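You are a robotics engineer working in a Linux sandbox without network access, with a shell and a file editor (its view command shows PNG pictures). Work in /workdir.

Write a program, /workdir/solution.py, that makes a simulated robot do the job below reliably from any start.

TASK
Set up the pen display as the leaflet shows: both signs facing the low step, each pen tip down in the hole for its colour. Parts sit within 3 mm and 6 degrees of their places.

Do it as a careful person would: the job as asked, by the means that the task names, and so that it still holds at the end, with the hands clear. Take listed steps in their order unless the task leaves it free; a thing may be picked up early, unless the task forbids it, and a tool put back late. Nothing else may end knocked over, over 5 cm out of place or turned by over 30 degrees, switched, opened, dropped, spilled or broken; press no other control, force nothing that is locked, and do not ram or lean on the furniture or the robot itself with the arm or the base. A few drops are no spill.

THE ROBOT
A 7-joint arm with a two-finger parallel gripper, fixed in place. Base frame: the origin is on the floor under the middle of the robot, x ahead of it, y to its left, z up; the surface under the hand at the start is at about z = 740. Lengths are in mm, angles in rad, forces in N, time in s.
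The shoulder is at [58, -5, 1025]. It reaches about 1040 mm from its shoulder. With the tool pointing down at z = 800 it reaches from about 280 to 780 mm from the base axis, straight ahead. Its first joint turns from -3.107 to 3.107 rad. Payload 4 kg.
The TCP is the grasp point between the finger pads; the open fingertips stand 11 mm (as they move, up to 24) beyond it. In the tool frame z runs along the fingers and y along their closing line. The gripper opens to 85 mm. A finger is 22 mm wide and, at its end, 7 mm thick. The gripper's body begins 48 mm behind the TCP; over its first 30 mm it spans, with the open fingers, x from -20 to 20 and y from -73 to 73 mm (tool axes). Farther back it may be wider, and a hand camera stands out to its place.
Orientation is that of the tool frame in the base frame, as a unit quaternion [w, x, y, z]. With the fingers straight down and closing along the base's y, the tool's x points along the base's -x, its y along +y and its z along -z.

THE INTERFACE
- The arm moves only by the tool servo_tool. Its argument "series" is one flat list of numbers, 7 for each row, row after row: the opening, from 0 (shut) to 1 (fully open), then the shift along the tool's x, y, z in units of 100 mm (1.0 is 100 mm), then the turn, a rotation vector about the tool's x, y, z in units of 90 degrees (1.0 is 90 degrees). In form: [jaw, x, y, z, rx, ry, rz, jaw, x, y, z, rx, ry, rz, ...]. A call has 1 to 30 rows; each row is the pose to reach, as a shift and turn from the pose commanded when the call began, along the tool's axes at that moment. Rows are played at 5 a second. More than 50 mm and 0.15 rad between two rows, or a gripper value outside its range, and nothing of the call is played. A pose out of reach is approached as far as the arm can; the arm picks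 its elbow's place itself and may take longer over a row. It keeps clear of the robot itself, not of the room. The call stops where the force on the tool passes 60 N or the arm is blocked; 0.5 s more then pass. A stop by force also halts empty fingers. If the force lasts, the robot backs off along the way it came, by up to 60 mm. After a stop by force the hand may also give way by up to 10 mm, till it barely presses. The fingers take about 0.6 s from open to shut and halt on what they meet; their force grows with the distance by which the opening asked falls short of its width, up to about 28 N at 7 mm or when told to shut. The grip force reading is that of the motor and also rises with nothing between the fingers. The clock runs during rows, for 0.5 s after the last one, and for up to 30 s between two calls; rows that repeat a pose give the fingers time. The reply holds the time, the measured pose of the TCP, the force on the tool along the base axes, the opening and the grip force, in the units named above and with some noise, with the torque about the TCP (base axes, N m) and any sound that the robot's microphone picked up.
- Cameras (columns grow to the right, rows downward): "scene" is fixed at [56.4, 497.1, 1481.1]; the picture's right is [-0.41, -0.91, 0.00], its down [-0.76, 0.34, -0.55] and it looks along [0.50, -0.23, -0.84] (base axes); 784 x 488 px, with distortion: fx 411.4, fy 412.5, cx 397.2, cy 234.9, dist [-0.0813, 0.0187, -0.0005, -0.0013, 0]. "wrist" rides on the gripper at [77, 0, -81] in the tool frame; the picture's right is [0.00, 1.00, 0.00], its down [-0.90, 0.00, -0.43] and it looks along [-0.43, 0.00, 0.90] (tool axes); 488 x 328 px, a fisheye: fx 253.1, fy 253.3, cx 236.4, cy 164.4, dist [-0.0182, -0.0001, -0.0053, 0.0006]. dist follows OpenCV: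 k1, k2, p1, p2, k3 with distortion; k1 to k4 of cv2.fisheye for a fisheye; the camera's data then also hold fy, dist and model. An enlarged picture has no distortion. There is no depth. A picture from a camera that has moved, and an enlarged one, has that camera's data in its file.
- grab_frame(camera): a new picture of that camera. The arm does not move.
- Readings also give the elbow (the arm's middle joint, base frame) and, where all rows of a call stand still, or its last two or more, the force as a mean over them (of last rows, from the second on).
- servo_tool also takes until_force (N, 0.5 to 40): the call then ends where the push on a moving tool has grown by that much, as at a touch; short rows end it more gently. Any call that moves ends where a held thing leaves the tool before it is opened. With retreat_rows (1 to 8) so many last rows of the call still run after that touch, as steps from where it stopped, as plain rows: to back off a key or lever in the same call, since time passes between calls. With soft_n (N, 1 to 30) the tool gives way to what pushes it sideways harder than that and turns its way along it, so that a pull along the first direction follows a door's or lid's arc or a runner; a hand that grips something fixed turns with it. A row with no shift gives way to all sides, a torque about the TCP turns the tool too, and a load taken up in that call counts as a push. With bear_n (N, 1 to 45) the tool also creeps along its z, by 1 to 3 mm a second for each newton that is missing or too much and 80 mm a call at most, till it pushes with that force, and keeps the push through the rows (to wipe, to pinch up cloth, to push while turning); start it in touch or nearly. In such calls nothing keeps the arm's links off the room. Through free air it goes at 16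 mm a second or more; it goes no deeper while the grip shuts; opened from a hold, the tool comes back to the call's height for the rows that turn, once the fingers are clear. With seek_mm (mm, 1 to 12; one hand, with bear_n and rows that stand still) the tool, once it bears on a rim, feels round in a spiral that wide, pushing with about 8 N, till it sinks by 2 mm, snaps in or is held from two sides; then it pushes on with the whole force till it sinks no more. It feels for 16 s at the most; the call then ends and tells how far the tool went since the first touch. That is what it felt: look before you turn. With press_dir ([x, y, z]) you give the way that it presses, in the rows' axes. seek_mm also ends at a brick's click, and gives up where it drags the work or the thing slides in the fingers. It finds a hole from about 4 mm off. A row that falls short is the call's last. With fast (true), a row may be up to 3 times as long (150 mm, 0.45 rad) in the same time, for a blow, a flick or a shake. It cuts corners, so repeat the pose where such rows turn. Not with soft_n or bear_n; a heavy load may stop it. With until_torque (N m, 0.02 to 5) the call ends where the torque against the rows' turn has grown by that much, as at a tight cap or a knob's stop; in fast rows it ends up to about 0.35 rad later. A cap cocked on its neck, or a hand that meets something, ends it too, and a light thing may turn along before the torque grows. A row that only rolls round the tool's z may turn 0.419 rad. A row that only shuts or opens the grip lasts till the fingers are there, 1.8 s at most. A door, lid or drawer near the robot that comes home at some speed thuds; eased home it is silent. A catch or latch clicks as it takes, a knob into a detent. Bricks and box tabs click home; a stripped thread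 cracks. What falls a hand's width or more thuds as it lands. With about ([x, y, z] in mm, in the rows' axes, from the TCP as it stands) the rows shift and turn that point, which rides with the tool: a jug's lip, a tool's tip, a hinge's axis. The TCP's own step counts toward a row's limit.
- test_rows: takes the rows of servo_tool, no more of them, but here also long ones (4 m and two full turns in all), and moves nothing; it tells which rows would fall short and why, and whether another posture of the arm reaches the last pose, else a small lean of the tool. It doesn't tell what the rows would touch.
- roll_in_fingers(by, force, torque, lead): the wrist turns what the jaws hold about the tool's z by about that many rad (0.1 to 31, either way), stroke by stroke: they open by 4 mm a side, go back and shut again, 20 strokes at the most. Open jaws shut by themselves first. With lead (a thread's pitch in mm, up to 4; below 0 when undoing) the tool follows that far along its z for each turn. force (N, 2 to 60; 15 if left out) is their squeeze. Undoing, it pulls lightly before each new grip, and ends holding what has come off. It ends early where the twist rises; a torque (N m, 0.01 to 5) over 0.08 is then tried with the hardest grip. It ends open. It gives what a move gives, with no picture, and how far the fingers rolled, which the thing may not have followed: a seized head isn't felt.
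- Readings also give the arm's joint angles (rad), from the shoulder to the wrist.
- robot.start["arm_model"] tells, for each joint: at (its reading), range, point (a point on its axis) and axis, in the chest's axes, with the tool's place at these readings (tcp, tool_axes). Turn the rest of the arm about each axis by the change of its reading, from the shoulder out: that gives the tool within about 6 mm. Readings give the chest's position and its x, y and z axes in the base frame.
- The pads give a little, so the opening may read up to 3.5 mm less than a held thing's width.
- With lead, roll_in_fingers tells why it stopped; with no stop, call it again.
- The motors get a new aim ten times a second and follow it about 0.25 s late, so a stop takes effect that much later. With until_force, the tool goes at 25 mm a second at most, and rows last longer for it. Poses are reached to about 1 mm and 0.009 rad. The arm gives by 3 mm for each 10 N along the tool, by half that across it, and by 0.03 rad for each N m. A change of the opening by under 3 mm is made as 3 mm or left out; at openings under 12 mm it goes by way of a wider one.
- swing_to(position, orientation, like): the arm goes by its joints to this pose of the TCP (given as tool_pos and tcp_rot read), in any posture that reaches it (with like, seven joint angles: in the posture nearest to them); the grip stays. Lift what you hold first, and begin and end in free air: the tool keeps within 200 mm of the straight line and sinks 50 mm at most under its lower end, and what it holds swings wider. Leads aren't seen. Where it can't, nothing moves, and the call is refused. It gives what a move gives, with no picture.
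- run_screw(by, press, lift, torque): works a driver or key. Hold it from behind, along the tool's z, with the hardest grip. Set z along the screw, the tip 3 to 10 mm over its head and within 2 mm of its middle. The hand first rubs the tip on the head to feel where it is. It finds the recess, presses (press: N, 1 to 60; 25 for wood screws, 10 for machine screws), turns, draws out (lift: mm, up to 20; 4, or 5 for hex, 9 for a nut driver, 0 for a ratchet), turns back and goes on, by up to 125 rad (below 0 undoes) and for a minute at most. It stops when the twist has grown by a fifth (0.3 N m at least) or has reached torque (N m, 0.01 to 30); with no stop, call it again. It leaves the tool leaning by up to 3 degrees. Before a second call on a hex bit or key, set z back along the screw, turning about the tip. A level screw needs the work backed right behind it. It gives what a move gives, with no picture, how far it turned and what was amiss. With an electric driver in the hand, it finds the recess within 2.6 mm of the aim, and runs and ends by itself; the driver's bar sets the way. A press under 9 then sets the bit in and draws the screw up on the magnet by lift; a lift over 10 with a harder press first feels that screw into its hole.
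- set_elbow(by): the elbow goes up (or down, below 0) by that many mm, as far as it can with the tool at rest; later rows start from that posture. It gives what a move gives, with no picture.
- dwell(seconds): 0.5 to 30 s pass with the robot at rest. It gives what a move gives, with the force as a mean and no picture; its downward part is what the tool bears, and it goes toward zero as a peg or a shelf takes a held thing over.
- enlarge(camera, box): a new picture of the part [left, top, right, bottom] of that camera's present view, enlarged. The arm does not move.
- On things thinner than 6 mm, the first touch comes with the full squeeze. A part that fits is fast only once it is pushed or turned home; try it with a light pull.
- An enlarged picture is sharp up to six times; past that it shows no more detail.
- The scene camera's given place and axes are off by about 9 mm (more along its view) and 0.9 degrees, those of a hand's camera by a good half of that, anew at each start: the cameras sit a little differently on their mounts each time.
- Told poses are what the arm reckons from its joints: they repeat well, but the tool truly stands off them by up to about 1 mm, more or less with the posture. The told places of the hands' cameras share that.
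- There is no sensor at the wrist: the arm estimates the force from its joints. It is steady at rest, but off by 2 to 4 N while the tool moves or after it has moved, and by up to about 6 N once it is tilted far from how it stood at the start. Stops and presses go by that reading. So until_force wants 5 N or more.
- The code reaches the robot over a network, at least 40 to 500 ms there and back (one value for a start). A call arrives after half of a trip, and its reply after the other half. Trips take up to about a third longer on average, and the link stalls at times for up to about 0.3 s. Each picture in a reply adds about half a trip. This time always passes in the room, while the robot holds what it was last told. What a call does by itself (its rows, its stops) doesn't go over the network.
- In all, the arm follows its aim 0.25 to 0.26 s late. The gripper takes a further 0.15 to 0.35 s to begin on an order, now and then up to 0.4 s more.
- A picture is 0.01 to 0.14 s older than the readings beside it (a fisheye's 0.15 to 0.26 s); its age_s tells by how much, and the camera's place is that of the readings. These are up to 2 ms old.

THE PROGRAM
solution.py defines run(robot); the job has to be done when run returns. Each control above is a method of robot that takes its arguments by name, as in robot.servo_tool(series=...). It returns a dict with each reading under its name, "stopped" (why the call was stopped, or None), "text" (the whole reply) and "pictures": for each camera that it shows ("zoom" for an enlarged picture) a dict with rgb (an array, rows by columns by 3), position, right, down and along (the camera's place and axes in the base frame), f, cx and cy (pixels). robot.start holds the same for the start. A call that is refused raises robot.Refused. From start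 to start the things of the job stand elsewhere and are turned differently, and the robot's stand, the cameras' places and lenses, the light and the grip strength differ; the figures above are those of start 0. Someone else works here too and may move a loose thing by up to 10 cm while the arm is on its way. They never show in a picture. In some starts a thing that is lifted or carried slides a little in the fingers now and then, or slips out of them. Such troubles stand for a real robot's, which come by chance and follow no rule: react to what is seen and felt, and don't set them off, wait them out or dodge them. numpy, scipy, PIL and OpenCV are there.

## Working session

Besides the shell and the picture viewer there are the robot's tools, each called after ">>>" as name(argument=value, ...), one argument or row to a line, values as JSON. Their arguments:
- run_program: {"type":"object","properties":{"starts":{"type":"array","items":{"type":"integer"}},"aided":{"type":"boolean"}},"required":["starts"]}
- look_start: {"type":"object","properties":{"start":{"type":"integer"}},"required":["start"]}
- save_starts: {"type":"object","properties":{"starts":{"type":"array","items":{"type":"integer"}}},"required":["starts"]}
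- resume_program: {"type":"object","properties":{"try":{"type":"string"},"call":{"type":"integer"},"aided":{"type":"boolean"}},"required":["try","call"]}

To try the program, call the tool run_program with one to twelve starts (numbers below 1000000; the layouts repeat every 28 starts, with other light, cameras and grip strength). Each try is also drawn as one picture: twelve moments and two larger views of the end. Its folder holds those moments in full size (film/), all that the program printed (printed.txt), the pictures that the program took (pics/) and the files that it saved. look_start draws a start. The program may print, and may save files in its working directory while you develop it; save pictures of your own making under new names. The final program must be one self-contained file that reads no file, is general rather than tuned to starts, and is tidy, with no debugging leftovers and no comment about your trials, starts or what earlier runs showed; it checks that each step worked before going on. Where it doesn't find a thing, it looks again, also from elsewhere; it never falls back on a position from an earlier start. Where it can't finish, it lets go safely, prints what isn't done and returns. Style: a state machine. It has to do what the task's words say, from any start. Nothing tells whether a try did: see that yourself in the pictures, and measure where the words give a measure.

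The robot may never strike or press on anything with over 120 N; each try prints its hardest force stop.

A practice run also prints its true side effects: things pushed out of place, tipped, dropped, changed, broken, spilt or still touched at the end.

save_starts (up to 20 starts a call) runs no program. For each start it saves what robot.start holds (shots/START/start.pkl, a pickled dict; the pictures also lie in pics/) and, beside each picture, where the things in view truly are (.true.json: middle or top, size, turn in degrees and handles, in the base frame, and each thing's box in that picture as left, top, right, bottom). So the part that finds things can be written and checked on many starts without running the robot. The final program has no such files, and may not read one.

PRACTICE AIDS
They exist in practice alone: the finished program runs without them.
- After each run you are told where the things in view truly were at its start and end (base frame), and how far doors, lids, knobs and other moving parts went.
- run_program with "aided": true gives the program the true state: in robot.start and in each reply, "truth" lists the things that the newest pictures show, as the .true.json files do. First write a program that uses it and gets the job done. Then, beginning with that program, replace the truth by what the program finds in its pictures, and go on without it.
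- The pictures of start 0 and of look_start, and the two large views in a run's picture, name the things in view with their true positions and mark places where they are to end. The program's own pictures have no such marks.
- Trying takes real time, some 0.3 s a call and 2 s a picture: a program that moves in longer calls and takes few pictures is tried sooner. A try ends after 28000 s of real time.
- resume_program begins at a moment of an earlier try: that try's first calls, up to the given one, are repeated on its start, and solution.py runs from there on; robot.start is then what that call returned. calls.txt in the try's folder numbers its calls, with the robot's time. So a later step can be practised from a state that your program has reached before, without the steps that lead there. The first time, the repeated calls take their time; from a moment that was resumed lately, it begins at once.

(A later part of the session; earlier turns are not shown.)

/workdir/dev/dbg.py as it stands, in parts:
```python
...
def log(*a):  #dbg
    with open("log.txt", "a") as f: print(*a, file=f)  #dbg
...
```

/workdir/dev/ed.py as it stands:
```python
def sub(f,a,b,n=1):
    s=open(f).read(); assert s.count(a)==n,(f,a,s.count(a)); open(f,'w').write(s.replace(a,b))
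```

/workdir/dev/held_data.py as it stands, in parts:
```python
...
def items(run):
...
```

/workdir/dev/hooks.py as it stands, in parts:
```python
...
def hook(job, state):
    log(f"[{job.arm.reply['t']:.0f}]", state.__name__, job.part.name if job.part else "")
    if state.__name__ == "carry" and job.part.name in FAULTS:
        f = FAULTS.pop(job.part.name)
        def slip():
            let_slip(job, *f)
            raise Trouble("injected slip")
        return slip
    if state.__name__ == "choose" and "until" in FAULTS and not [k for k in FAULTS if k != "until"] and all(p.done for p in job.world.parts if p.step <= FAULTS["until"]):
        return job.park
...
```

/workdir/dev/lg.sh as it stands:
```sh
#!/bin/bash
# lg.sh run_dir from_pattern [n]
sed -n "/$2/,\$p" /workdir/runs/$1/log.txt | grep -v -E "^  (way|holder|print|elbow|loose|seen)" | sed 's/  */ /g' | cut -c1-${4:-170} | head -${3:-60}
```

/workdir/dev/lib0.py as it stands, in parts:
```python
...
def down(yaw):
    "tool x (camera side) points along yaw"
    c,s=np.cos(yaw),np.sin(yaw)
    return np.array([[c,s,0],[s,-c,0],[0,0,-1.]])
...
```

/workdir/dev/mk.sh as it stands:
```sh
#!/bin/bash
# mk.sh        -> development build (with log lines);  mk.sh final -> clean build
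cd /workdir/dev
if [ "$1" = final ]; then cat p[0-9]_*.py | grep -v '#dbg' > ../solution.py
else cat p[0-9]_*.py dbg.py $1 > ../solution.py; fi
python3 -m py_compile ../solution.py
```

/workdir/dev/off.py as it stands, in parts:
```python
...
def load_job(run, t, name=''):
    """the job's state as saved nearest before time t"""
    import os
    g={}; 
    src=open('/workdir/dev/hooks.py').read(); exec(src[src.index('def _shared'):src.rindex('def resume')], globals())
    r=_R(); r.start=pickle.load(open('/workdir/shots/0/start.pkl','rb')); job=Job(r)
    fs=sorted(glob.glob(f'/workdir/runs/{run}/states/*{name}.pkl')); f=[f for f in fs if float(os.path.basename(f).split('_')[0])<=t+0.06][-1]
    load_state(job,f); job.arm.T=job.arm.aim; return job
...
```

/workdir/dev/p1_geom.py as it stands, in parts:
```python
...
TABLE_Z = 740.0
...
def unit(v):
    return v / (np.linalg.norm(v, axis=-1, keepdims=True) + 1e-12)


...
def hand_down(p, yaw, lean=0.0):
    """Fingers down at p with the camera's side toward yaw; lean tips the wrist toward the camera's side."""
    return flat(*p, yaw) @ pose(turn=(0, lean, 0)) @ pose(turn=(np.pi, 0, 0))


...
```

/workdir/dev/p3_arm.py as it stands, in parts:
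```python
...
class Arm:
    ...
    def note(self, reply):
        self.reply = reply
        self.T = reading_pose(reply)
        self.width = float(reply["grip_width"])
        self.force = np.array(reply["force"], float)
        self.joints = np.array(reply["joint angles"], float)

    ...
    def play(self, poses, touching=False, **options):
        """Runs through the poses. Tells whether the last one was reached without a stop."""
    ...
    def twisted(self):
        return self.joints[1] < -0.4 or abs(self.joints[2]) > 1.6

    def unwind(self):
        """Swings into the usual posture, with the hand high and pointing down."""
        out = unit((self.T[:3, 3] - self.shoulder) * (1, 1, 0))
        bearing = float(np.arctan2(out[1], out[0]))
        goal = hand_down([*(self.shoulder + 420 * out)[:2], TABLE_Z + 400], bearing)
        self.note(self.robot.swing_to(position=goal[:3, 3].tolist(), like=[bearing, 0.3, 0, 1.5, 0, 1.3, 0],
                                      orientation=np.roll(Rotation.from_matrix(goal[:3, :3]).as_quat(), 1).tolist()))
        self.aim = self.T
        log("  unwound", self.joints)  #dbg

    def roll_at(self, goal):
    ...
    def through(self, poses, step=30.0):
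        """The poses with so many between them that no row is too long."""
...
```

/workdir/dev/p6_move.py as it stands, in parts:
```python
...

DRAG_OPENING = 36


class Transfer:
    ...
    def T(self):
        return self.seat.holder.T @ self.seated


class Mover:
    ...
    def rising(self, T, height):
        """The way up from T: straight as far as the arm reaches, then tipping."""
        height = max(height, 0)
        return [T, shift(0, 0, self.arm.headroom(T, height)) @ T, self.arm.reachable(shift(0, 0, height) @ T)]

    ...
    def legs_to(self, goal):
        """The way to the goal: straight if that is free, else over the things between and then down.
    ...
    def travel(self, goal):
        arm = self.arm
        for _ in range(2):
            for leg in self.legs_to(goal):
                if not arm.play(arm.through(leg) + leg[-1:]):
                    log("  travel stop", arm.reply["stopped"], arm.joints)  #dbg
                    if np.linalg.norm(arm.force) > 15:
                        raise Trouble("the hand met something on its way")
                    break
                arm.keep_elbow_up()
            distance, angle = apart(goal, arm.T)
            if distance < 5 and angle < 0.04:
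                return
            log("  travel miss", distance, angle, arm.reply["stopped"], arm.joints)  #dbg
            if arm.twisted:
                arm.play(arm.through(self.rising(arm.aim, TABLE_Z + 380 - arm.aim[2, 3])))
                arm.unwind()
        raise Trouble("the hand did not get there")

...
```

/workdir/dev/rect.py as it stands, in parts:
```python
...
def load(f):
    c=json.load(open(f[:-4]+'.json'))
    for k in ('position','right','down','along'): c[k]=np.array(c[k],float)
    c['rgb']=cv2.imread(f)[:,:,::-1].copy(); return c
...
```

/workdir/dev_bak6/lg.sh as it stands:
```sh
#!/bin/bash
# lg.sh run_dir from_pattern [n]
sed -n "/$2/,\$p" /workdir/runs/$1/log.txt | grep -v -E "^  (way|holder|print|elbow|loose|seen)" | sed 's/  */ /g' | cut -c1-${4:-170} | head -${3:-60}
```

>>> run_program(
  starts=[201,202,203,204,205,206,207,208],
  aided=true,
)

```text
start 201: the program ran to its end; ended at 959 s after 415 calls; force stops 0; side effects: none; picture: runs/031_start201/film.png
truly, at the start (base frame, mm): resin base middle [359.0, 425.0, 752.0], turned 88.0 degrees; stepped side middle [85.0, 668.0, 846.0], turned -41.0 degrees; stepped side middle [141.0, 619.0, 846.0], turned -41.0 degrees; riser block middle [197.0, 576.0, 777.0], turned 49.0 degrees; pen rail middle [34.0, 494.0, 770.0], turned -41.0 degrees; pen rail middle [72.0, 538.0, 770.0], turned -41.0 degrees; header sign middle [601.0, 276.0, 775.0], turned -45.0 degrees; price sign middle [555.0, 230.0, 766.0], turned -45.0 degrees; green click pen middle [497.0, 89.0, 830.0], turned -45.0 degrees; blue click pen middle [497.0, 174.0, 830.0], turned -45.0 degrees; purple click pen middle [414.0, 172.0, 830.0], turned -45.0 degrees; red click pen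 middle [541.0, 129.0, 830.0], turned -45.0 degrees; gold click pen middle [455.0, 216.0, 830.0], turned -45.0 degrees; pink click pen middle [455.0, 131.0, 830.0], turned -45.0 degrees; pen and sign board middle [527.0, 202.0, 769.0], turned -45.0 degrees
truly, at the end (base frame, mm): resin base middle [359.0, 425.0, 752.0], turned 88.0 degrees; stepped side middle [360.0, 500.0, 852.0], turned 88.0 degrees; stepped side middle [356.0, 350.0, 852.0], turned 88.0 degrees; riser block middle [335.0, 426.0, 777.0], turned 88.0 degrees; pen rail middle [381.0, 424.0, 816.0], turned 88.0 degrees; pen rail middle [334.0, 425.0, 848.0], turned -92.0 degrees; header sign middle [302.0, 426.0, 953.0], turned 88.0 degrees; price sign middle [413.0, 424.0, 784.0], turned 88.0 degrees; green click pen middle [332.0, 384.0, 862.0], turned -92.0 degrees; blue click pen middle [333.0, 424.0, 862.0], turned -92.0 degrees; purple click pen middle [334.0, 464.0, 862.0], turned -92.0 degrees; red click pen middle [378.0, 385.0, 830.0], turned -92.0 degrees; gold click pen middle [382.0, 424.0, 830.0], turned 169.0 degrees; pink click pen middle [383.0, 463.0, 830.0], turned -92.0 degrees; pen display leaflet middle [576.0, 591.0, 873.0], turned -42.0 degrees; pen and sign board middle [527.0, 201.0, 769.0], turned -45.0 degrees
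approach low rail: it found no way there; nothing moved
carry gold pen: the fingers are empty
The pen display is set up.
VERDICT ok t 959

start 202: the program ran to its end; ended at 711 s after 331 calls; force stops 0; side effects: none; picture: runs/031_start202/film.png
truly, at the start (base frame, mm): resin base middle [451.0, 375.0, 752.0], turned 139.0 degrees; stepped side middle [185.0, 641.0, 846.0], turned -37.0 degrees; stepped side middle [245.0, 596.0, 846.0], turned -37.0 degrees; riser block middle [310.0, 531.0, 777.0], turned 7.0 degrees; pen rail middle [145.0, 465.0, 770.0], turned -37.0 degrees; pen rail middle [180.0, 511.0, 770.0], turned -37.0 degrees; header sign middle [707.0, 240.0, 775.0], turned -45.0 degrees; price sign middle [661.0, 194.0, 766.0], turned -45.0 degrees; green click pen middle [603.0, 54.0, 830.0], turned -45.0 degrees; blue click pen middle [603.0, 138.0, 830.0], turned -45.0 degrees; purple click pen middle [520.0, 136.0, 830.0], turned -45.0 degrees; red click pen middle [647.0, 94.0, 830.0], turned -45.0 degrees; gold click pen middle [561.0, 181.0, 830.0], turned -45.0 degrees; pink click pen middle [561.0, 96.0, 830.0], turned -45.0 degrees; stand parts board middle [211.0, 551.0, 753.0], turned -37.0 degrees
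truly, at the end (base frame, mm): resin base middle [451.0, 375.0, 752.0], turned 139.0 degrees; stepped side middle [394.0, 424.0, 852.0], turned 139.0 degrees; stepped side middle [507.0, 325.0, 852.0], turned 139.0 degrees; riser block middle [435.0, 357.0, 777.0], turned -41.0 degrees; pen rail middle [465.0, 391.0, 816.0], turned 139.0 degrees; pen rail middle [435.0, 356.0, 848.0], turned 139.0 degrees; header sign middle [413.0, 332.0, 953.0], turned 139.0 degrees; price sign middle [486.0, 416.0, 784.0], turned 139.0 degrees; green click pen middle [466.0, 328.0, 862.0], turned -41.0 degrees; blue click pen middle [435.0, 355.0, 862.0], turned -41.0 degrees; purple click pen middle [404.0, 382.0, 862.0], turned -41.0 degrees; red click pen middle [494.0, 363.0, 830.0], turned -41.0 degrees; gold click pen middle [465.0, 389.0, 830.0], turned -41.0 degrees; pink click pen middle [433.0, 417.0, 830.0], turned -42.0 degrees; pen display leaflet middle [642.0, 573.0, 873.0], turned -52.0 degrees; pen and sign board middle [633.0, 166.0, 769.0], turned -45.0 degrees
The pen display is set up.
VERDICT ok t 711

start 203: the program ran to its end; ended at 695 s after 335 calls; force stops 0; side effects: none; picture: runs/031_start203/film.png
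truly, at the start (base frame, mm): resin base middle [362.0, 298.0, 752.0], turned 161.0 degrees; stepped side middle [188.0, 619.0, 846.0], turned -45.0 degrees; stepped side middle [241.0, 566.0, 846.0], turned -45.0 degrees; riser block middle [293.0, 520.0, 777.0], turned 45.0 degrees; pen rail middle [125.0, 450.0, 770.0], turned -45.0 degrees; pen rail middle [165.0, 491.0, 770.0], turned -45.0 degrees; header sign middle [684.0, 209.0, 775.0], turned -49.0 degrees; price sign middle [635.0, 166.0, 766.0], turned -49.0 degrees; green click pen middle [568.0, 29.0, 830.0], turned -49.0 degrees; blue click pen middle [574.0, 114.0, 830.0], turned -49.0 degrees; purple click pen middle [490.0, 117.0, 830.0], turned -49.0 degrees; red click pen middle [615.0, 66.0, 830.0], turned -49.0 degrees; gold click pen middle [534.0, 159.0, 830.0], turned -49.0 degrees; pink click pen middle [529.0, 74.0, 830.0], turned -49.0 degrees; stand parts board middle [202.0, 527.0, 753.0], turned -45.0 degrees
truly, at the end (base frame, mm): resin base middle [362.0, 298.0, 752.0], turned 161.0 degrees; stepped side middle [291.0, 321.0, 852.0], turned 161.0 degrees; stepped side middle [433.0, 272.0, 852.0], turned 161.0 degrees; riser block middle [355.0, 275.0, 777.0], turned -18.0 degrees; pen rail middle [369.0, 318.0, 816.0], turned 161.0 degrees; pen rail middle [354.0, 274.0, 848.0], turned 161.0 degrees; header sign middle [343.0, 243.0, 953.0], turned 161.0 degrees; price sign middle [379.0, 348.0, 784.0], turned 161.0 degrees; green click pen middle [390.0, 261.0, 862.0], turned -19.0 degrees; blue click pen middle [352.0, 273.0, 862.0], turned -19.0 degrees; purple click pen middle [315.0, 286.0, 862.0], turned -18.0 degrees; red click pen middle [405.0, 304.0, 830.0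], turned -19.0 degrees; gold click pen middle [367.0, 317.0, 830.0], turned -18.0 degrees; pink click pen middle [330.0, 330.0, 830.0], turned -18.0 degrees; stand parts board middle [202.0, 527.0, 753.0], turned -45.0 degrees
The pen display is set up.
VERDICT ['blue pen 3.4mm 2deg'] t 695

start 204: the program ran to its end; ended at 817 s after 335 calls; force stops 0; side effects: none; picture: runs/031_start204/film.png
truly, at the start (base frame, mm): resin base middle [475.0, 106.0, 752.0], turned -96.0 degrees; stepped side middle [538.0, 444.0, 846.0], turned -93.0 degrees; stepped side middle [534.0, 369.0, 846.0], turned -93.0 degrees; riser block middle [535.0, 299.0, 777.0], turned -3.0 degrees; pen rail middle [370.0, 376.0, 770.0], turned -93.0 degrees; pen rail middle [427.0, 374.0, 770.0], turned -93.0 degrees; header sign middle [570.0, -180.0, 775.0], turned -90.0 degrees; price sign middle [505.0, -180.0, 766.0], turned -90.0 degrees; green click pen middle [365.0, -239.0, 830.0], turned -90.0 degrees; blue click pen middle [425.0, -179.0, 830.0], turned -90.0 degrees; purple click pen middle [364.0, -121.0, 830.0], turned -90.0 degrees; red click pen middle [424.0, -241.0, 830.0], turned -90.0 degrees; gold click pen middle [425.0, -119.0, 830.0], turned -90.0 degrees; pink click pen middle [365.0, -179.0, 830.0], turned -90.0 degrees; pen and sign board middle [465.0, -180.0, 769.0], turned -90.0 degrees; pen display leaflet middle [791.0, 56.0, 873.0], turned -74.0 degrees
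truly, at the end (base frame, mm): resin base middle [475.0, 106.0, 752.0], turned -96.0 degrees; stepped side middle [468.0, 32.0, 852.0], turned -96.0 degrees; stepped side middle [484.0, 181.0, 852.0], turned -96.0 degrees; riser block middle [499.0, 103.0, 777.0], turned 84.0 degrees; pen rail middle [453.0, 109.0, 816.0], turned -96.0 degrees; pen rail middle [499.0, 104.0, 848.0], turned -96.0 degrees; header sign middle [532.0, 100.0, 953.0], turned -96.0 degrees; price sign middle [422.0, 113.0, 784.0], turned -96.0 degrees; green click pen middle [504.0, 142.0, 862.0], turned 83.0 degrees; blue click pen middle [500.0, 104.0, 862.0], turned 84.0 degrees; purple click pen middle [496.0, 63.0, 862.0], turned 83.0 degrees; red click pen middle [458.0, 148.0, 830.0], turned 83.0 degrees; gold click pen middle [454.0, 109.0, 830.0], turned 84.0 degrees; pink click pen middle [447.0, 70.0, 830.0], turned 83.0 degrees; pen display leaflet middle [791.0, 56.0, 873.0], turned -74.0 degrees; stand parts board middle [478.0, 371.0, 753.0], turned -93.0 degrees
The pen display is set up.
VERDICT ok t 816

start 205: the program ran to its end; ended at 714 s after 338 calls; force stops 0; side effects: none; picture: runs/031_start205/film.png
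truly, at the start (base frame, mm): resin base middle [355.0, 366.0, 752.0], turned 18.0 degrees; stepped side middle [133.0, 646.0, 846.0], turned -48.0 degrees; stepped side middle [183.0, 590.0, 846.0], turned -48.0 degrees; riser block middle [233.0, 540.0, 777.0], turned 42.0 degrees; pen rail middle [61.0, 481.0, 770.0], turned -48.0 degrees; pen rail middle [103.0, 519.0, 770.0], turned -48.0 degrees; header sign middle [645.0, 243.0, 775.0], turned -46.0 degrees; price sign middle [598.0, 199.0, 766.0], turned -46.0 degrees; green click pen middle [537.0, 59.0, 830.0], turned -46.0 degrees; blue click pen middle [539.0, 144.0, 830.0], turned -46.0 degrees; purple click pen middle [456.0, 143.0, 830.0], turned -46.0 degrees; red click pen middle [582.0, 98.0, 830.0], turned -46.0 degrees; gold click pen middle [498.0, 187.0, 830.0], turned -46.0 degrees; pink click pen middle [496.0, 102.0, 830.0], turned -46.0 degrees; stand parts board middle [141.0, 553.0, 753.0], turned -48.0 degrees
truly, at the end (base frame, mm): resin base middle [355.0, 366.0, 752.0], turned 18.0 degrees; stepped side middle [426.0, 390.0, 852.0], turned 18.0 degrees; stepped side middle [283.0, 345.0, 852.0], turned 18.0 degrees; riser block middle [347.0, 389.0, 777.0], turned 18.0 degrees; pen rail middle [361.0, 346.0, 816.0], turned -162.0 degrees; pen rail middle [348.0, 390.0, 848.0], turned -162.0 degrees; header sign middle [337.0, 421.0, 953.0], turned 18.0 degrees; price sign middle [371.0, 316.0, 784.0], turned 18.0 degrees; green click pen middle [311.0, 377.0, 862.0], turned -163.0 degrees; blue click pen middle [347.0, 388.0, 862.0], turned -162.0 degrees; purple click pen middle [385.0, 403.0, 862.0], turned -162.0 degrees; red click pen middle [322.0, 335.0, 830.0],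 turned -162.0 degrees; gold click pen middle [360.0, 347.0, 830.0], turned -163.0 degrees; pink click pen middle [401.0, 358.0, 830.0], turned -164.0 degrees; pen display leaflet middle [641.0, 548.0, 873.0], turned -32.0 degrees; stand parts board middle [141.0, 553.0, 753.0], turned -48.0 degrees
The pen display is set up.
VERDICT ok t 713

start 206: the program ran to its end; ended at 775 s after 339 calls; force stops 0; side effects: none; picture: runs/031_start206/film.png
truly, at the start (base frame, mm): resin base middle [254.0, 414.0, 752.0], turned 10.0 degrees; stepped side middle [89.0, 745.0, 846.0], turned -50.0 degrees; stepped side middle [137.0, 687.0, 846.0], turned -50.0 degrees; riser block middle [185.0, 636.0, 777.0], turned 40.0 degrees; pen rail middle [12.0, 582.0, 770.0], turned -50.0 degrees; pen rail middle [55.0, 618.0, 770.0], turned -50.0 degrees; header sign middle [562.0, 305.0, 775.0], turned -49.0 degrees; price sign middle [513.0, 262.0, 766.0], turned -49.0 degrees; green click pen middle [445.0, 126.0, 830.0], turned -49.0 degrees; blue click pen middle [451.0, 211.0, 830.0], turned -49.0 degrees; purple click pen middle [368.0, 214.0, 830.0], turned -49.0 degrees; red click pen middle [492.0, 163.0, 830.0], turned -49.0 degrees; gold click pen middle [412.0, 256.0, 830.0], turned -49.0 degrees; pink click pen middle [406.0, 171.0, 830.0], turned -49.0 degrees; pen and sign board middle [483.0, 236.0, 769.0], turned -49.0 degrees; pen display leaflet middle [502.0, 636.0, 873.0], turned -42.0 degrees
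truly, at the end (base frame, mm): resin base middle [254.0, 414.0, 752.0], turned 10.0 degrees; stepped side middle [328.0, 428.0, 852.0], turned 9.0 degrees; stepped side middle [180.0, 403.0, 852.0], turned 10.0 degrees; riser block middle [250.0, 438.0, 777.0], turned 10.0 degrees; pen rail middle [257.0, 393.0, 816.0], turned -171.0 degrees; pen rail middle [250.0, 438.0, 848.0], turned -170.0 degrees; header sign middle [245.0, 471.0, 953.0], turned 9.0 degrees; price sign middle [263.0, 361.0, 784.0], turned 9.0 degrees; green click pen middle [212.0, 430.0, 862.0], turned -170.0 degrees; blue click pen middle [248.0, 439.0, 862.0], turned -171.0 degrees; purple click pen middle [289.0, 446.0, 862.0], turned -170.0 degrees; red click pen middle [216.0, 387.0, 830.0], turned -171.0 degrees; gold click pen middle [257.0, 392.0, 830.0], turned -171.0 degrees; pink click pen middle [298.0, 401.0, 830.0], turned -171.0 degrees; pen display leaflet middle [502.0, 636.0, 873.0], turned -42.0 degrees; stand parts board middle [94.0, 651.0, 753.0], turned -50.0 degrees
The pen display is set up.
VERDICT ok t 774

start 207: the program ran to its end; ended at 732 s after 342 calls; force stops 0; side effects: none; picture: runs/031_start207/film.png
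truly, at the start (base frame, mm): resin base middle [401.0, 333.0, 752.0], turned -23.0 degrees; stepped side middle [233.0, 665.0, 846.0], turned -46.0 degrees; stepped side middle [284.0, 611.0, 846.0], turned -46.0 degrees; riser block middle [336.0, 563.0, 777.0], turned 44.0 degrees; pen rail middle [166.0, 498.0, 770.0], turned -46.0 degrees; pen rail middle [207.0, 537.0, 770.0], turned -46.0 degrees; header sign middle [718.0, 248.0, 775.0], turned -46.0 degrees; price sign middle [672.0, 203.0, 766.0], turned -46.0 degrees; green click pen middle [612.0, 63.0, 830.0], turned -46.0 degrees; blue click pen middle [613.0, 148.0, 830.0], turned -46.0 degrees; purple click pen middle [529.0, 147.0, 830.0], turned -46.0 degrees; red click pen middle [656.0, 103.0, 830.0], turned -46.0 degrees; gold click pen middle [571.0, 191.0, 830.0], turned -46.0 degrees; pink click pen middle [570.0, 106.0, 830.0], turned -46.0 degrees; pen and sign board middle [643.0, 175.0, 769.0], turned -46.0 degrees
truly, at the end (base frame, mm): resin base middle [401.0, 333.0, 752.0], turned -23.0 degrees; stepped side middle [471.0, 305.0, 852.0], turned -22.0 degrees; stepped side middle [332.0, 363.0, 852.0], turned -22.0 degrees; riser block middle [410.0, 355.0, 777.0], turned -23.0 degrees; pen rail middle [393.0, 313.0, 816.0], turned 157.0 degrees; pen rail middle [410.0, 355.0, 848.0], turned 158.0 degrees; header sign middle [423.0, 386.0, 953.0], turned -23.0 degrees; price sign middle [381.0, 283.0, 784.0], turned -23.0 degrees; green click pen middle [374.0, 372.0, 862.0], turned 157.0 degrees; blue click pen middle [411.0, 357.0, 862.0], turned 158.0 degrees; purple click pen middle [448.0, 338.0, 862.0], turned 157.0 degrees; red click pen middle [357.0, 326.0, 830.0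], turned 157.0 degrees; gold click pen middle [394.0, 311.0, 830.0], turned 157.0 degrees; pink click pen middle [429.0, 299.0, 830.0], turned 157.0 degrees
The pen display is set up.
VERDICT ok t 732

start 208: the program ran to its end; ended at 771 s after 352 calls; force stops 0; side effects: none; picture: runs/031_start208/film.png
truly, at the start (base frame, mm): resin base middle [364.0, 321.0, 752.0], turned 79.0 degrees; stepped side middle [190.0, 633.0, 846.0], turned -45.0 degrees; stepped side middle [243.0, 580.0, 846.0], turned -45.0 degrees; riser block middle [295.0, 533.0, 777.0], turned 45.0 degrees; pen rail middle [126.0, 465.0, 770.0], turned -45.0 degrees; pen rail middle [167.0, 505.0, 770.0], turned -45.0 degrees; header sign middle [657.0, 210.0, 775.0], turned -48.0 degrees; price sign middle [608.0, 166.0, 766.0], turned -48.0 degrees; green click pen middle [543.0, 29.0, 830.0], turned -48.0 degrees; blue click pen middle [548.0, 113.0, 830.0], turned -48.0 degrees; purple click pen middle [464.0, 116.0, 830.0], turned -48.0 degrees; red click pen middle [589.0, 66.0, 830.0], turned -48.0 degrees; gold click pen middle [508.0, 158.0, 830.0], turned -48.0 degrees; pink click pen middle [503.0, 74.0, 830.0], turned -48.0 degrees; pen and sign board middle [579.0, 140.0, 769.0], turned -48.0 degrees; pen display leaflet middle [607.0, 520.0, 873.0], turned -40.0 degrees
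truly, at the end (base frame, mm): resin base middle [364.0, 321.0, 752.0], turned 79.0 degrees; stepped side middle [377.0, 395.0, 852.0], turned 79.0 degrees; stepped side middle [349.0, 248.0, 852.0], turned 79.0 degrees; riser block middle [340.0, 326.0, 777.0], turned 79.0 degrees; pen rail middle [385.0, 318.0, 816.0], turned -101.0 degrees; pen rail middle [340.0, 326.0, 848.0], turned -101.0 degrees; header sign middle [308.0, 333.0, 953.0], turned 79.0 degrees; price sign middle [417.0, 312.0, 784.0], turned 79.0 degrees; green click pen middle [331.0, 287.0, 862.0], turned -11.0 degrees; blue click pen middle [339.0, 327.0, 862.0], turned -100.0 degrees; purple click pen middle [346.0, 364.0, 862.0], turned -100.0 degrees; red click pen middle [376.0, 278.0, 830.0], turned -100.0 degrees; gold click pen middle [383.0, 317.0, 830.0], turned -100.0 degrees; pink click pen middle [391.0, 356.0, 830.0], turned -101.0 degrees; pen display leaflet middle [607.0, 520.0, 873.0], turned -40.0 degrees; pen and sign board middle [578.0, 139.0, 769.0], turned -48.0 degrees
take green pen: the fingers are empty
The pen display is set up.
VERDICT ok t 771
```

```bash
cd /workdir/dev && ls ../runs/031_start201 | head -20; grep -n -E "travel|TROUBLE|unwound|elbow" ../runs/031_start20*/log.txt | cut -c1-330; ./lg.sh 031_start201 "choose riser" 30 200; grep -h stands ../runs/031_start20*/log.txt | cut -c1-100 | sort | head -12
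```

```text
calls.txt
film
film.png
log.txt
pics
printed.txt
solution.py
states
../runs/031_start201/log.txt:92:  travel miss 121.46302458151284 0.08246788718232122 None [-1.571 -0.49  -3.054  1.513 -0.044  1.14   0.871]
../runs/031_start201/log.txt:93:TROUBLE it found no way there; nothing moved 279.0 44.4 None
../runs/031_start201/log.txt:101:  travel miss 40.299996373433636 0.46795840603728217 None [-1.541 -0.536 -3.06   1.271 -0.044  1.335  2.012]
../runs/031_start201/log.txt:102:  unwound [ 1.576  0.255 -0.024  1.258  0.002  1.627  0.003]
../runs/031_start201/log.txt:292:TROUBLE the fingers are empty 721.6 0.0 stopped in row 12: the held thing left the tool; the commanded pose is now the measured one
../runs/031_start208/log.txt:190:TROUBLE the fingers are empty 457.2 0.0 stopped in row 7: the held thing left the tool; the commanded pose is now the measured one
[125] choose riser
[125] approach left side
 plan base [-75. 0. 0. 0. 0. 0.] grasp [ 0. 16. 72. -2.002 2.002 0.406] 0.4
 part [ 1.333 -0.035 -0.18 -0. 0.001 -0.001] 0.97 257
[140] take left side
 grip 6.0 [1.7 0.2 1.4] [ 0.09 0.247 -1.122 -0. -0.004 -0.002]
 lifted [-0.3 0.8 -1.1]
[150] carry left side
 steps [-0.347 1.946 -6.24 0.004 0.001 -0. ] 0.92 136
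[167] insert left side
 felt 6.261375952330241 [-0.5 -0.1 1. ] stopped in row 9: the force on
 down [ 0.178 -0.442 6.201 0.003 0.002 -0.003] [-0.115 0.497 1. ]
 steps [-0.3 0.164 -6.547 -0. 0. -0.001] 0.91 139
[171] release left side
[176] check left side
 part [-0.131 0.042 -0.018 0. 0.001 -0.002] 0.89 202
 settle [-0.131 0.042 -0.018 0. 0.001 -0.002] 0.03
[176] choose left side
[176] approach right side
 plan base [75. 0. 0. 0. 0. 0.] grasp [ 0. 16. 72. -2.002 2.002 0.406] 0.4
 part [ 1.303 -0.009 -0.198 -0. 0.002 0.001] 0.95 258
[188] take right side
 grip 6.0 [0.2 0.7 1. ] [-0.792 0.072 -0.659 -0.001 -0.002 -0.002]
 lifted [0. 0.6 0.4]
[197] carry right side
 steps [-0.244 1.332 -1.272 -0.009 0. 0.001] 0.89 128
[214] insert right side
 down [ 0.289 -0.298 -1.208 -0.004 -0.004 -0. ] [-0.009 0.3 2.8 ]
 steps [-0.093 0.26 0.194 -0.002 0.001 -0. ] 0.89 126
[218] release right side
  stands [(0.55, 45, np.False_), (0.87, 71, np.False_), (0.86, 69, np.False_)]
  stands [(0.62, 50, np.False_), (0.16, 12, np.False_), (0.09, 7, np.False_)]
  stands [(0.62, 52, np.False_), (0.12, 10, np.False_), (0.15, 13, np.False_)]
  stands [(0.63, 50, np.False_), (0.72, 59, np.False_)]
  stands [(0.72, 59, np.False_), (0.91, 77, np.False_), (0.9, 74, np.False_)]
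  stands [(0.75, 60, np.False_), (0.9, 74, np.False_), (0.89, 71, np.False_)]
  stands [(0.75, 61, np.False_), (0.85, 72, np.False_), (0.94, 75, np.False_)]
  stands [(0.76, 63, np.False_), (0.92, 79, np.False_), (0.9, 75, np.False_)]
  stands [(0.81, 66, np.False_), (0.84, 68, np.False_), (0.84, 69, np.False_)]
  stands [(0.81, 67, np.False_), (0.83, 68, np.False_), (0.86, 73, np.False_)]
  stands [(0.83, 67, np.False_), (0.9, 73, np.False_), (0.91, 76, np.False_)]
  stands [(0.83, 68, np.False_), (0.79, 67, np.False_)]
```

```bash
cd /workdir/dev && sed -n 80,112p ../runs/031_start201/log.txt | cut -c1-200; head -5 ../runs/031_start201/calls.txt | cut -c1-400; grep -n -B8 -A3 "swing" ../runs/031_start201/calls.txt | cut -c1-250 | head -50; python3 - <<'E'
import pickle
s=pickle.load(open('/workdir/shots/0/start.pkl','rb'))
print(s['arm_model'])
E
```

```text
  holder base [ 0.026 -0.749  0.358  0.     0.    -0.   ] 0.88 164
  down  [ 0.213 -0.05  -0.395 -0.004 -0.002  0.001] [0.482 0.615 0.7  ]
  part [ 0.037 -0.089  0.091  0.    -0.    -0.002] 0.86 84
  seen  [ 0.251 -0.139 -0.304 -0.004 -0.002 -0.002]
[267] release riser
[272] check riser
  part [ 0.062  0.04  -0.54   0.     0.     0.   ] 0.99 171
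  settle [ 0.062  0.04  -0.54   0.     0.     0.   ] 0.21
[272] choose riser
[272] approach low rail
  plan base [  0.    -22.     48.      0.      0.      3.142] grasp [ 6.    -0.    15.8    0.     3.142  0.   ] 3.1
  way 21.7 level 954
  travel miss 121.46302458151284 0.08246788718232122 None [-1.571 -0.49  -3.054  1.513 -0.044  1.14   0.871]
TROUBLE it found no way there; nothing moved 279.0 44.4 None
[279] recover low rail
[282] survey low rail
  holder base [ 0.049  0.908 -0.313  0.     0.     0.   ] 0.87 683
  holder pen board [ 0.925 -0.302  0.566  0.     0.    -0.   ] 0.94 728
  holder parts board [ 0.782  0.192 -0.457 -0.     0.     0.002] 0.74 405
  part [ 0.396  0.876 -0.086 -0.     0.    -0.001] 0.76 265
[296] locate low rail
  travel miss 40.299996373433636 0.46795840603728217 None [-1.541 -0.536 -3.06   1.271 -0.044  1.335  2.012]
  unwound [ 1.576  0.255 -0.024  1.258  0.002  1.627  0.003]
  examine [ 33.19  492.757 765.728  -0.     -0.     -0.711] 0.86 565 True 0.0
  settle [ 0.879  0.588  0.    -0.    -0.    -0.   ] 0.41
[327] choose low rail
[327] approach low rail
  plan base [  0. -22.  48.   0.   0.   0.] grasp [-6.     0.    15.8    3.142  0.     0.   ] 3.1
  part [ 0.817  0.651 -0.295 -0.    -0.001  0.   ] 1.0 242
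[333] take low rail
  grip 36.0 [-0.7  0.6  1.2] [-0.563  0.309 -0.171  0.    -0.001  0.004]
  lifted [-1.1  0.8  0.2]
[341] carry low rail
1 5.4 s servo_tool
2 10.1 s servo_tool
3 14.9 s servo_tool
4 17.4 s servo_tool
5 17.6 s grab_frame
106-106 289.4 s servo_tool
107-107 289.6 s enlarge
108-108 295.0 s servo_tool
109-109 296.4 s servo_tool
110-110 296.7 s enlarge
111-111 297.5 s enlarge
112-112 301.6 s servo_tool
113-113 302.8 s servo_tool
114:114 314.6 s swing_to
115-115 319.3 s servo_tool
116-116 320.3 s servo_tool
117-117 320.5 s enlarge
{'at': [-0.31538, 0.3098, -0.88628, 1.72247, 0.25307, 1.22871, 2.51118], 'range': [[-3.05433, 3.05433], [-2.19911, 2.19911], [-3.05433, 3.05433], [0.03491, 2.53073], [-3.05433, 3.05433], [-2.04204, 2.04204], [-3.05433, 3.05433]], 'point': [[60.0, 0.0, -128.4], [58.3, -5.1, 0.0], [117.3, -31.1, 200.4], [175.1, -45.7, 402.2], [330.2, 75.9, 334.0], [410.6, 135.1, 298.6], [410.6, 135.4, 131.2]], 'axis': [[0.0, 0.0, 1.0], [0.3101, 0.9507, 0.0], [-0.2898, 0.0945, -0.9524], [-0.5053, 0.83, 0.2362], [-0.7597, -0.5577, 0.3344], [-0.5917, 0.8062, 0.0003], [-0.0007, -0.0008, 1.0]], 'slides': [False, False, False, False, False, False, False], 'tcp': [410.7, 135.5, -10.9], 'tool_axes': [[-1.0, -0.0028, -0.0007], [-0.0028, 1.0, 0.0008], [0.0007, 0.0008, -1.0]]}
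```

```bash
cd /workdir/dev && python3 - <<'E'
import json,glob,pickle
f=glob.glob('/workdir/shots/0/pics/*scene*.true.json')[0]
d=json.load(open(f))
for t in (d if isinstance(d,list) else d.get('things',d)):
    if 'pen' in t['name'] and ('green' in t['name'] or 'rail' in t['name']): print(t)
for i in range(28):
    s=pickle.load(open(f'/workdir/shots/{i}/start.pkl','rb'))
    print(i,s['joint angles'],s['tool_pos'])
E
cat ../runs/031_start203/printed.txt; cat ../start0/pics/000_scene.json | head -c 600
```

```text
{'name': 'pen rail', 'centre': [367.0, 396.0, 770.0], 'size': [180.0, 36.0, 8.0], 'yaw': -105.0, 'tilt': 0, 'foot_top_z': [766.0, 774.0], 'box': [331, 282, 430, 315]}
{'name': 'pen rail', 'centre': [422.0, 382.0, 770.0], 'size': [180.0, 36.0, 8.0], 'yaw': -105.0, 'tilt': 0, 'foot_top_z': [766.0, 774.0], 'box': [330, 257, 424, 288]}
{'name': 'green click pen', 'centre': [365.0, -239.0, 830.0], 'size': [11.0, 11.0, 145.0], 'yaw': -90.0, 'tilt': 1, 'foot_top_z': [758.0, 903.0], 'box': [641, 148, 671, 185]}
0 [-0.316, 0.311, -0.887, 1.723, 0.253, 1.229, 2.512] [410.6, 135.7, 1013.9]
1 [1.335, 0.325, 0.023, 1.466, -0.007, 1.353, 1.831] [168.6, 427.5, 1045.9]
2 [-0.766, 0.771, -1.531, 1.613, 0.771, 1.513, 2.335] [474.2, 21.8, 1008.1]
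3 [0.728, 0.255, -0.061, 1.484, 0.016, 1.403, 2.351] [355.8, 291.1, 1070.4]
4 [-0.148, 0.496, 0.565, 1.412, -0.267, 1.311, -2.414] [490.7, -232.9, 1001.3]
5 [-0.012, 0.461, -0.714, 1.417, 0.302, 1.374, 2.433] [474.0, 196.8, 1034.6]
6 [0.449, 0.393, -0.248, 1.321, 0.094, 1.436, 2.452] [442.9, 267.7, 1063.7]
7 [0.944, 0.401, -0.045, 1.468, 0.019, 1.274, 2.152] [319.7, 384.3, 1010.6]
8 [-0.007, 0.218, 0.321, 1.524, -0.07, 1.412, -2.808] [448.5, -101.4, 1075.3]
9 [1.018, 0.248, -0.023, 1.696, 0.007, 1.196, 2.1] [261.3, 340.9, 1008.6]
10 [1.662, 0.295, -0.002, 1.541, 0.0, 1.306, 1.477] [19.0, 424.1, 1035.5]
11 [0.675, 0.379, -0.094, 1.391, 0.038, 1.372, 2.374] [401.4, 312.3, 1044.6]
12 [1.131, 0.351, -0.033, 1.461, 0.012, 1.33, 1.977] [241.0, 411.4, 1035.6]
13 [-0.204, 0.4, -0.862, 1.536, 0.309, 1.349, 2.452] [447.6, 159.9, 1037.6]
14 [0.848, 0.192, -0.002, 1.517, 0.0, 1.433, 2.29] [317.5, 294.8, 1085.1]
15 [0.503, 0.461, -0.19, 1.276, 0.086, 1.412, 2.456] [461.9, 286.5, 1044.2]
16 [0.298, 0.504, -0.387, 1.391, 0.192, 1.283, 2.445] [481.3, 252.7, 996.7]
17 [0.276, 0.326, 0.665, 1.543, -0.204, 1.344, -2.733] [478.4, -84.4, 1040.7]
18 [1.264, 0.379, 0.054, 1.391, -0.021, 1.372, 1.934] [214.7, 437.5, 1044.0]
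19 [-0.206, 0.255, -0.789, 1.658, 0.188, 1.307, 2.524] [402.6, 152.5, 1043.0]
20 [1.189, 0.337, -0.021, 1.539, 0.007, 1.264, 1.93] [215.8, 410.2, 1017.7]
21 [0.281, 0.492, 0.728, 1.374, -0.325, 1.398, -2.697] [538.2, -77.4, 1028.1]
22 [-0.478, 0.389, -1.115, 1.407, 0.349, 1.557, 2.531] [447.3, 106.4, 1104.6]
23 [0.74, 0.648, 1.517, 1.637, -0.651, 1.485, -2.313] [474.9, -60.5, 1016.3]
24 [0.846, 0.367, -0.045, 1.527, 0.017, 1.248, 2.248] [345.5, 346.3, 1008.6]
25 [0.565, 0.368, -0.159, 1.274, 0.058, 1.504, 2.424] [421.9, 287.5, 1087.3]
26 [0.005, 0.225, 0.377, 1.548, -0.084, 1.384, -2.765] [445.7, -113.3, 1066.0]
27 [-0.508, 0.435, -1.121, 1.566, 0.393, 1.393, 2.494] [448.2, 101.1, 1045.6]
The pen display is set up.
VERDICT ['blue pen 3.4mm 2deg'] t 695
{"position": [56.4, 497.1, 1481.1], "right": [-0.4122, -0.9111, 0.0], "down": [-0.7614, 0.3445, -0.5491], "along": [0.5003, -0.2264, -0.8358], "f": 411.4, "cx": 397.2, "cy": 234.9, "fy": 412.5, "dist": [-0.0813, 0.0187, -0.0005, -0.0013, 0], "model": "radial", "age_s": 0.119}
```

```bash
cd /workdir/dev && cat > /tmp/pens.py <<'E'
import numpy as np,re,glob
D={201:([359,425],[[332,384],[333,424],[334,464],[378,385],[382,424],[383,463]]),
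202:([451,375],[[466,328],[435,355],[404,382],[494,363],[465,389],[433,417]]),
203:([362,298],[[390,261],[352,273],[315,286],[405,304],[367,317],[330,330]]),
204:([475,106],[[504,142],[500,104],[496,63],[458,148],[454,109],[447,70]]),
205:([355,366],[[311,377],[347,388],[385,403],[322,335],[360,347],[401,358]]),
206:([254,414],[[212,430],[248,439],[289,446],[216,387],[257,392],[298,401]]),
207:([401,333],[[374,372],[411,357],[448,338],[357,326],[394,311],[429,299]]),
208:([364,321],[[331,287],[339,327],[346,364],[376,278],[383,317],[391,356]])}
S=np.array([[-40,24],[0,24],[40,24],[-40,-22],[0,-22],[40,-22]])
allr=[]
for k,(b,p) in D.items():
    l=[x for x in open(f'/workdir/runs/031_start{k}/log.txt') if x.startswith('  base [')][0]
    v=[float(x) for x in re.findall(r'-?\d+\.\d*',l.split('residual')[0])]
    yaw=v[5]; R=np.array([[np.cos(yaw),-np.sin(yaw)],[np.sin(yaw),np.cos(yaw)]])
    o=(np.array(p)-b)@R-S
    print(k,np.round(o,1).tolist(),np.round(np.linalg.norm(o,axis=1),1)); allr+=list(np.linalg.norm(o,axis=1))
print(np.mean(allr),np.std(allr))
E
python3 /tmp/pens.py
```

```text
201 [[-1.8, 1.7], [-1.8, 2.0], [-1.8, 2.2], [0.6, 1.8], [-0.3, -1.0], [-1.3, -0.8]] [2.5 2.7 2.8 1.9 1.1 1.5]
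202 [[-2.4, 1.2], [-1.3, 1.6], [-0.2, 2.0], [-0.1, 2.4], [-1.2, 2.2], [1.3, 2.5]] [2.7 2.  2.  2.4 2.5 2.9]
203 [[1.9, 2.5], [1.7, 2.9], [1.0, 2.0], [1.0, 2.9], [1.1, 2.4], [0.4, 1.5]] [3.1 3.4 2.2 3.1 2.6 1.6]
204 [[0.9, 0.7], [-0.9, 1.1], [0.3, 1.8], [0.2, 0.3], [-0.6, 0.8], [-1.0, -1.7]] [1.2 1.4 1.8 0.4 1.  2. ]
205 [[1.2, -0.4], [-1.1, -0.6], [-0.4, 2.4], [-0.7, 2.2], [-0.9, 2.4], [1.6, 0.7]] [1.3 1.3 2.5 2.3 2.5 1.7]
206 [[1.1, -1.4], [-1.9, 1.6], [-0.3, 1.9], [-1.9, 1.5], [-0.6, -0.2], [1.3, 2.1]] [1.8 2.5 2.  2.4 0.6 2.5]
207 [[-0.1, 1.4], [-0.2, 2.0], [1.3, -1.1], [2.2, -1.6], [2.1, -1.0], [-0.9, 1.6]] [1.4 2.  1.7 2.8 2.4 1.9]
208 [[0.6, 2.3], [1.4, 1.7], [-1.0, 1.5], [-0.1, 2.4], [-0.5, 2.6], [-0.7, 1.8]] [2.4 2.2 1.8 2.4 2.6 1.9]
2.070517723449806 0.6445806813769536
```

```bash
cd /workdir/dev && python3 - <<'E'
from ed import sub
sub('p3_arm.py','''        return self.joints[1] < -0.4 or abs(self.joints[2]) > 1.6

    def unwind(self):
        """Swings into the usual posture, with the hand high and pointing down."""
        out = unit((self.T[:3, 3] - self.shoulder) * (1, 1, 0))
        bearing = float(np.arctan2(out[1], out[0]))
        goal = hand_down([*(self.shoulder + 420 * out)[:2], TABLE_Z + 400], bearing)
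        self.note(self.robot.swing_to(position=goal[:3, 3].tolist(), like=[bearing, 0.3, 0, 1.5, 0, 1.3, 0],
                                      orientation=np.roll(Rotation.from_matrix(goal[:3, :3]).as_quat(), 1).tolist()))
        self.aim = self.T
        log("  unwound", self.joints)  #dbg
''','''        return abs(self.joints[2]) > 2.2

    def unwind(self, height):
        """Swings into the usual posture, with the hand at this height in front of the robot."""
        bearing = float(np.clip(np.arctan2(self.T[1, 3], self.T[0, 3]), -0.8, 0.8))
        goal = hand_down([*(self.shoulder[:2] + 450 * np.array([np.cos(bearing), np.sin(bearing)])), height], bearing)
        log("  unwind", self.joints)  #dbg
        self.note(self.robot.swing_to(position=goal[:3, 3].tolist(), like=[bearing, 0.3, 0, 1.2, 0, 1.6, 0],
                                      orientation=np.roll(Rotation.from_matrix(goal[:3, :3]).as_quat(), 1).tolist()))
        self.aim = self.T
        log("  unwound", self.joints)  #dbg
''')
sub('p6_move.py','''        for _ in range(2):
            for leg in self.legs_to(goal):''','''        for _ in range(2):
            if arm.twisted:
                arm.play(arm.through(self.rising(arm.aim, SWING_HEIGHT - arm.aim[2, 3])))
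                arm.unwind(SWING_HEIGHT)
            for leg in self.legs_to(goal):''')
sub('p6_move.py','''            if arm.twisted:
                arm.play(arm.through(self.rising(arm.aim, TABLE_Z + 380 - arm.aim[2, 3])))
                arm.unwind()
''','')
sub('p6_move.py','''DRAG_OPENING = 36
''','''DRAG_OPENING = 36
SWING_HEIGHT = TABLE_Z + 440
''')
sub('hooks.py','''job.part.name if job.part else "")
    if state.__name__ == "carry"''','''job.part.name if job.part else "", "J", job.arm.joints.round(1))
    if state.__name__ == "carry"''')
E
./mk.sh; cat lg.sh
```

```text
#!/bin/bash
# lg.sh run_dir from_pattern [n]
sed -n "/$2/,\$p" /workdir/runs/$1/log.txt | grep -v -E "^  (way|holder|print|elbow|loose|seen)" | sed 's/  */ /g' | cut -c1-${4:-170} | head -${3:-60}
```

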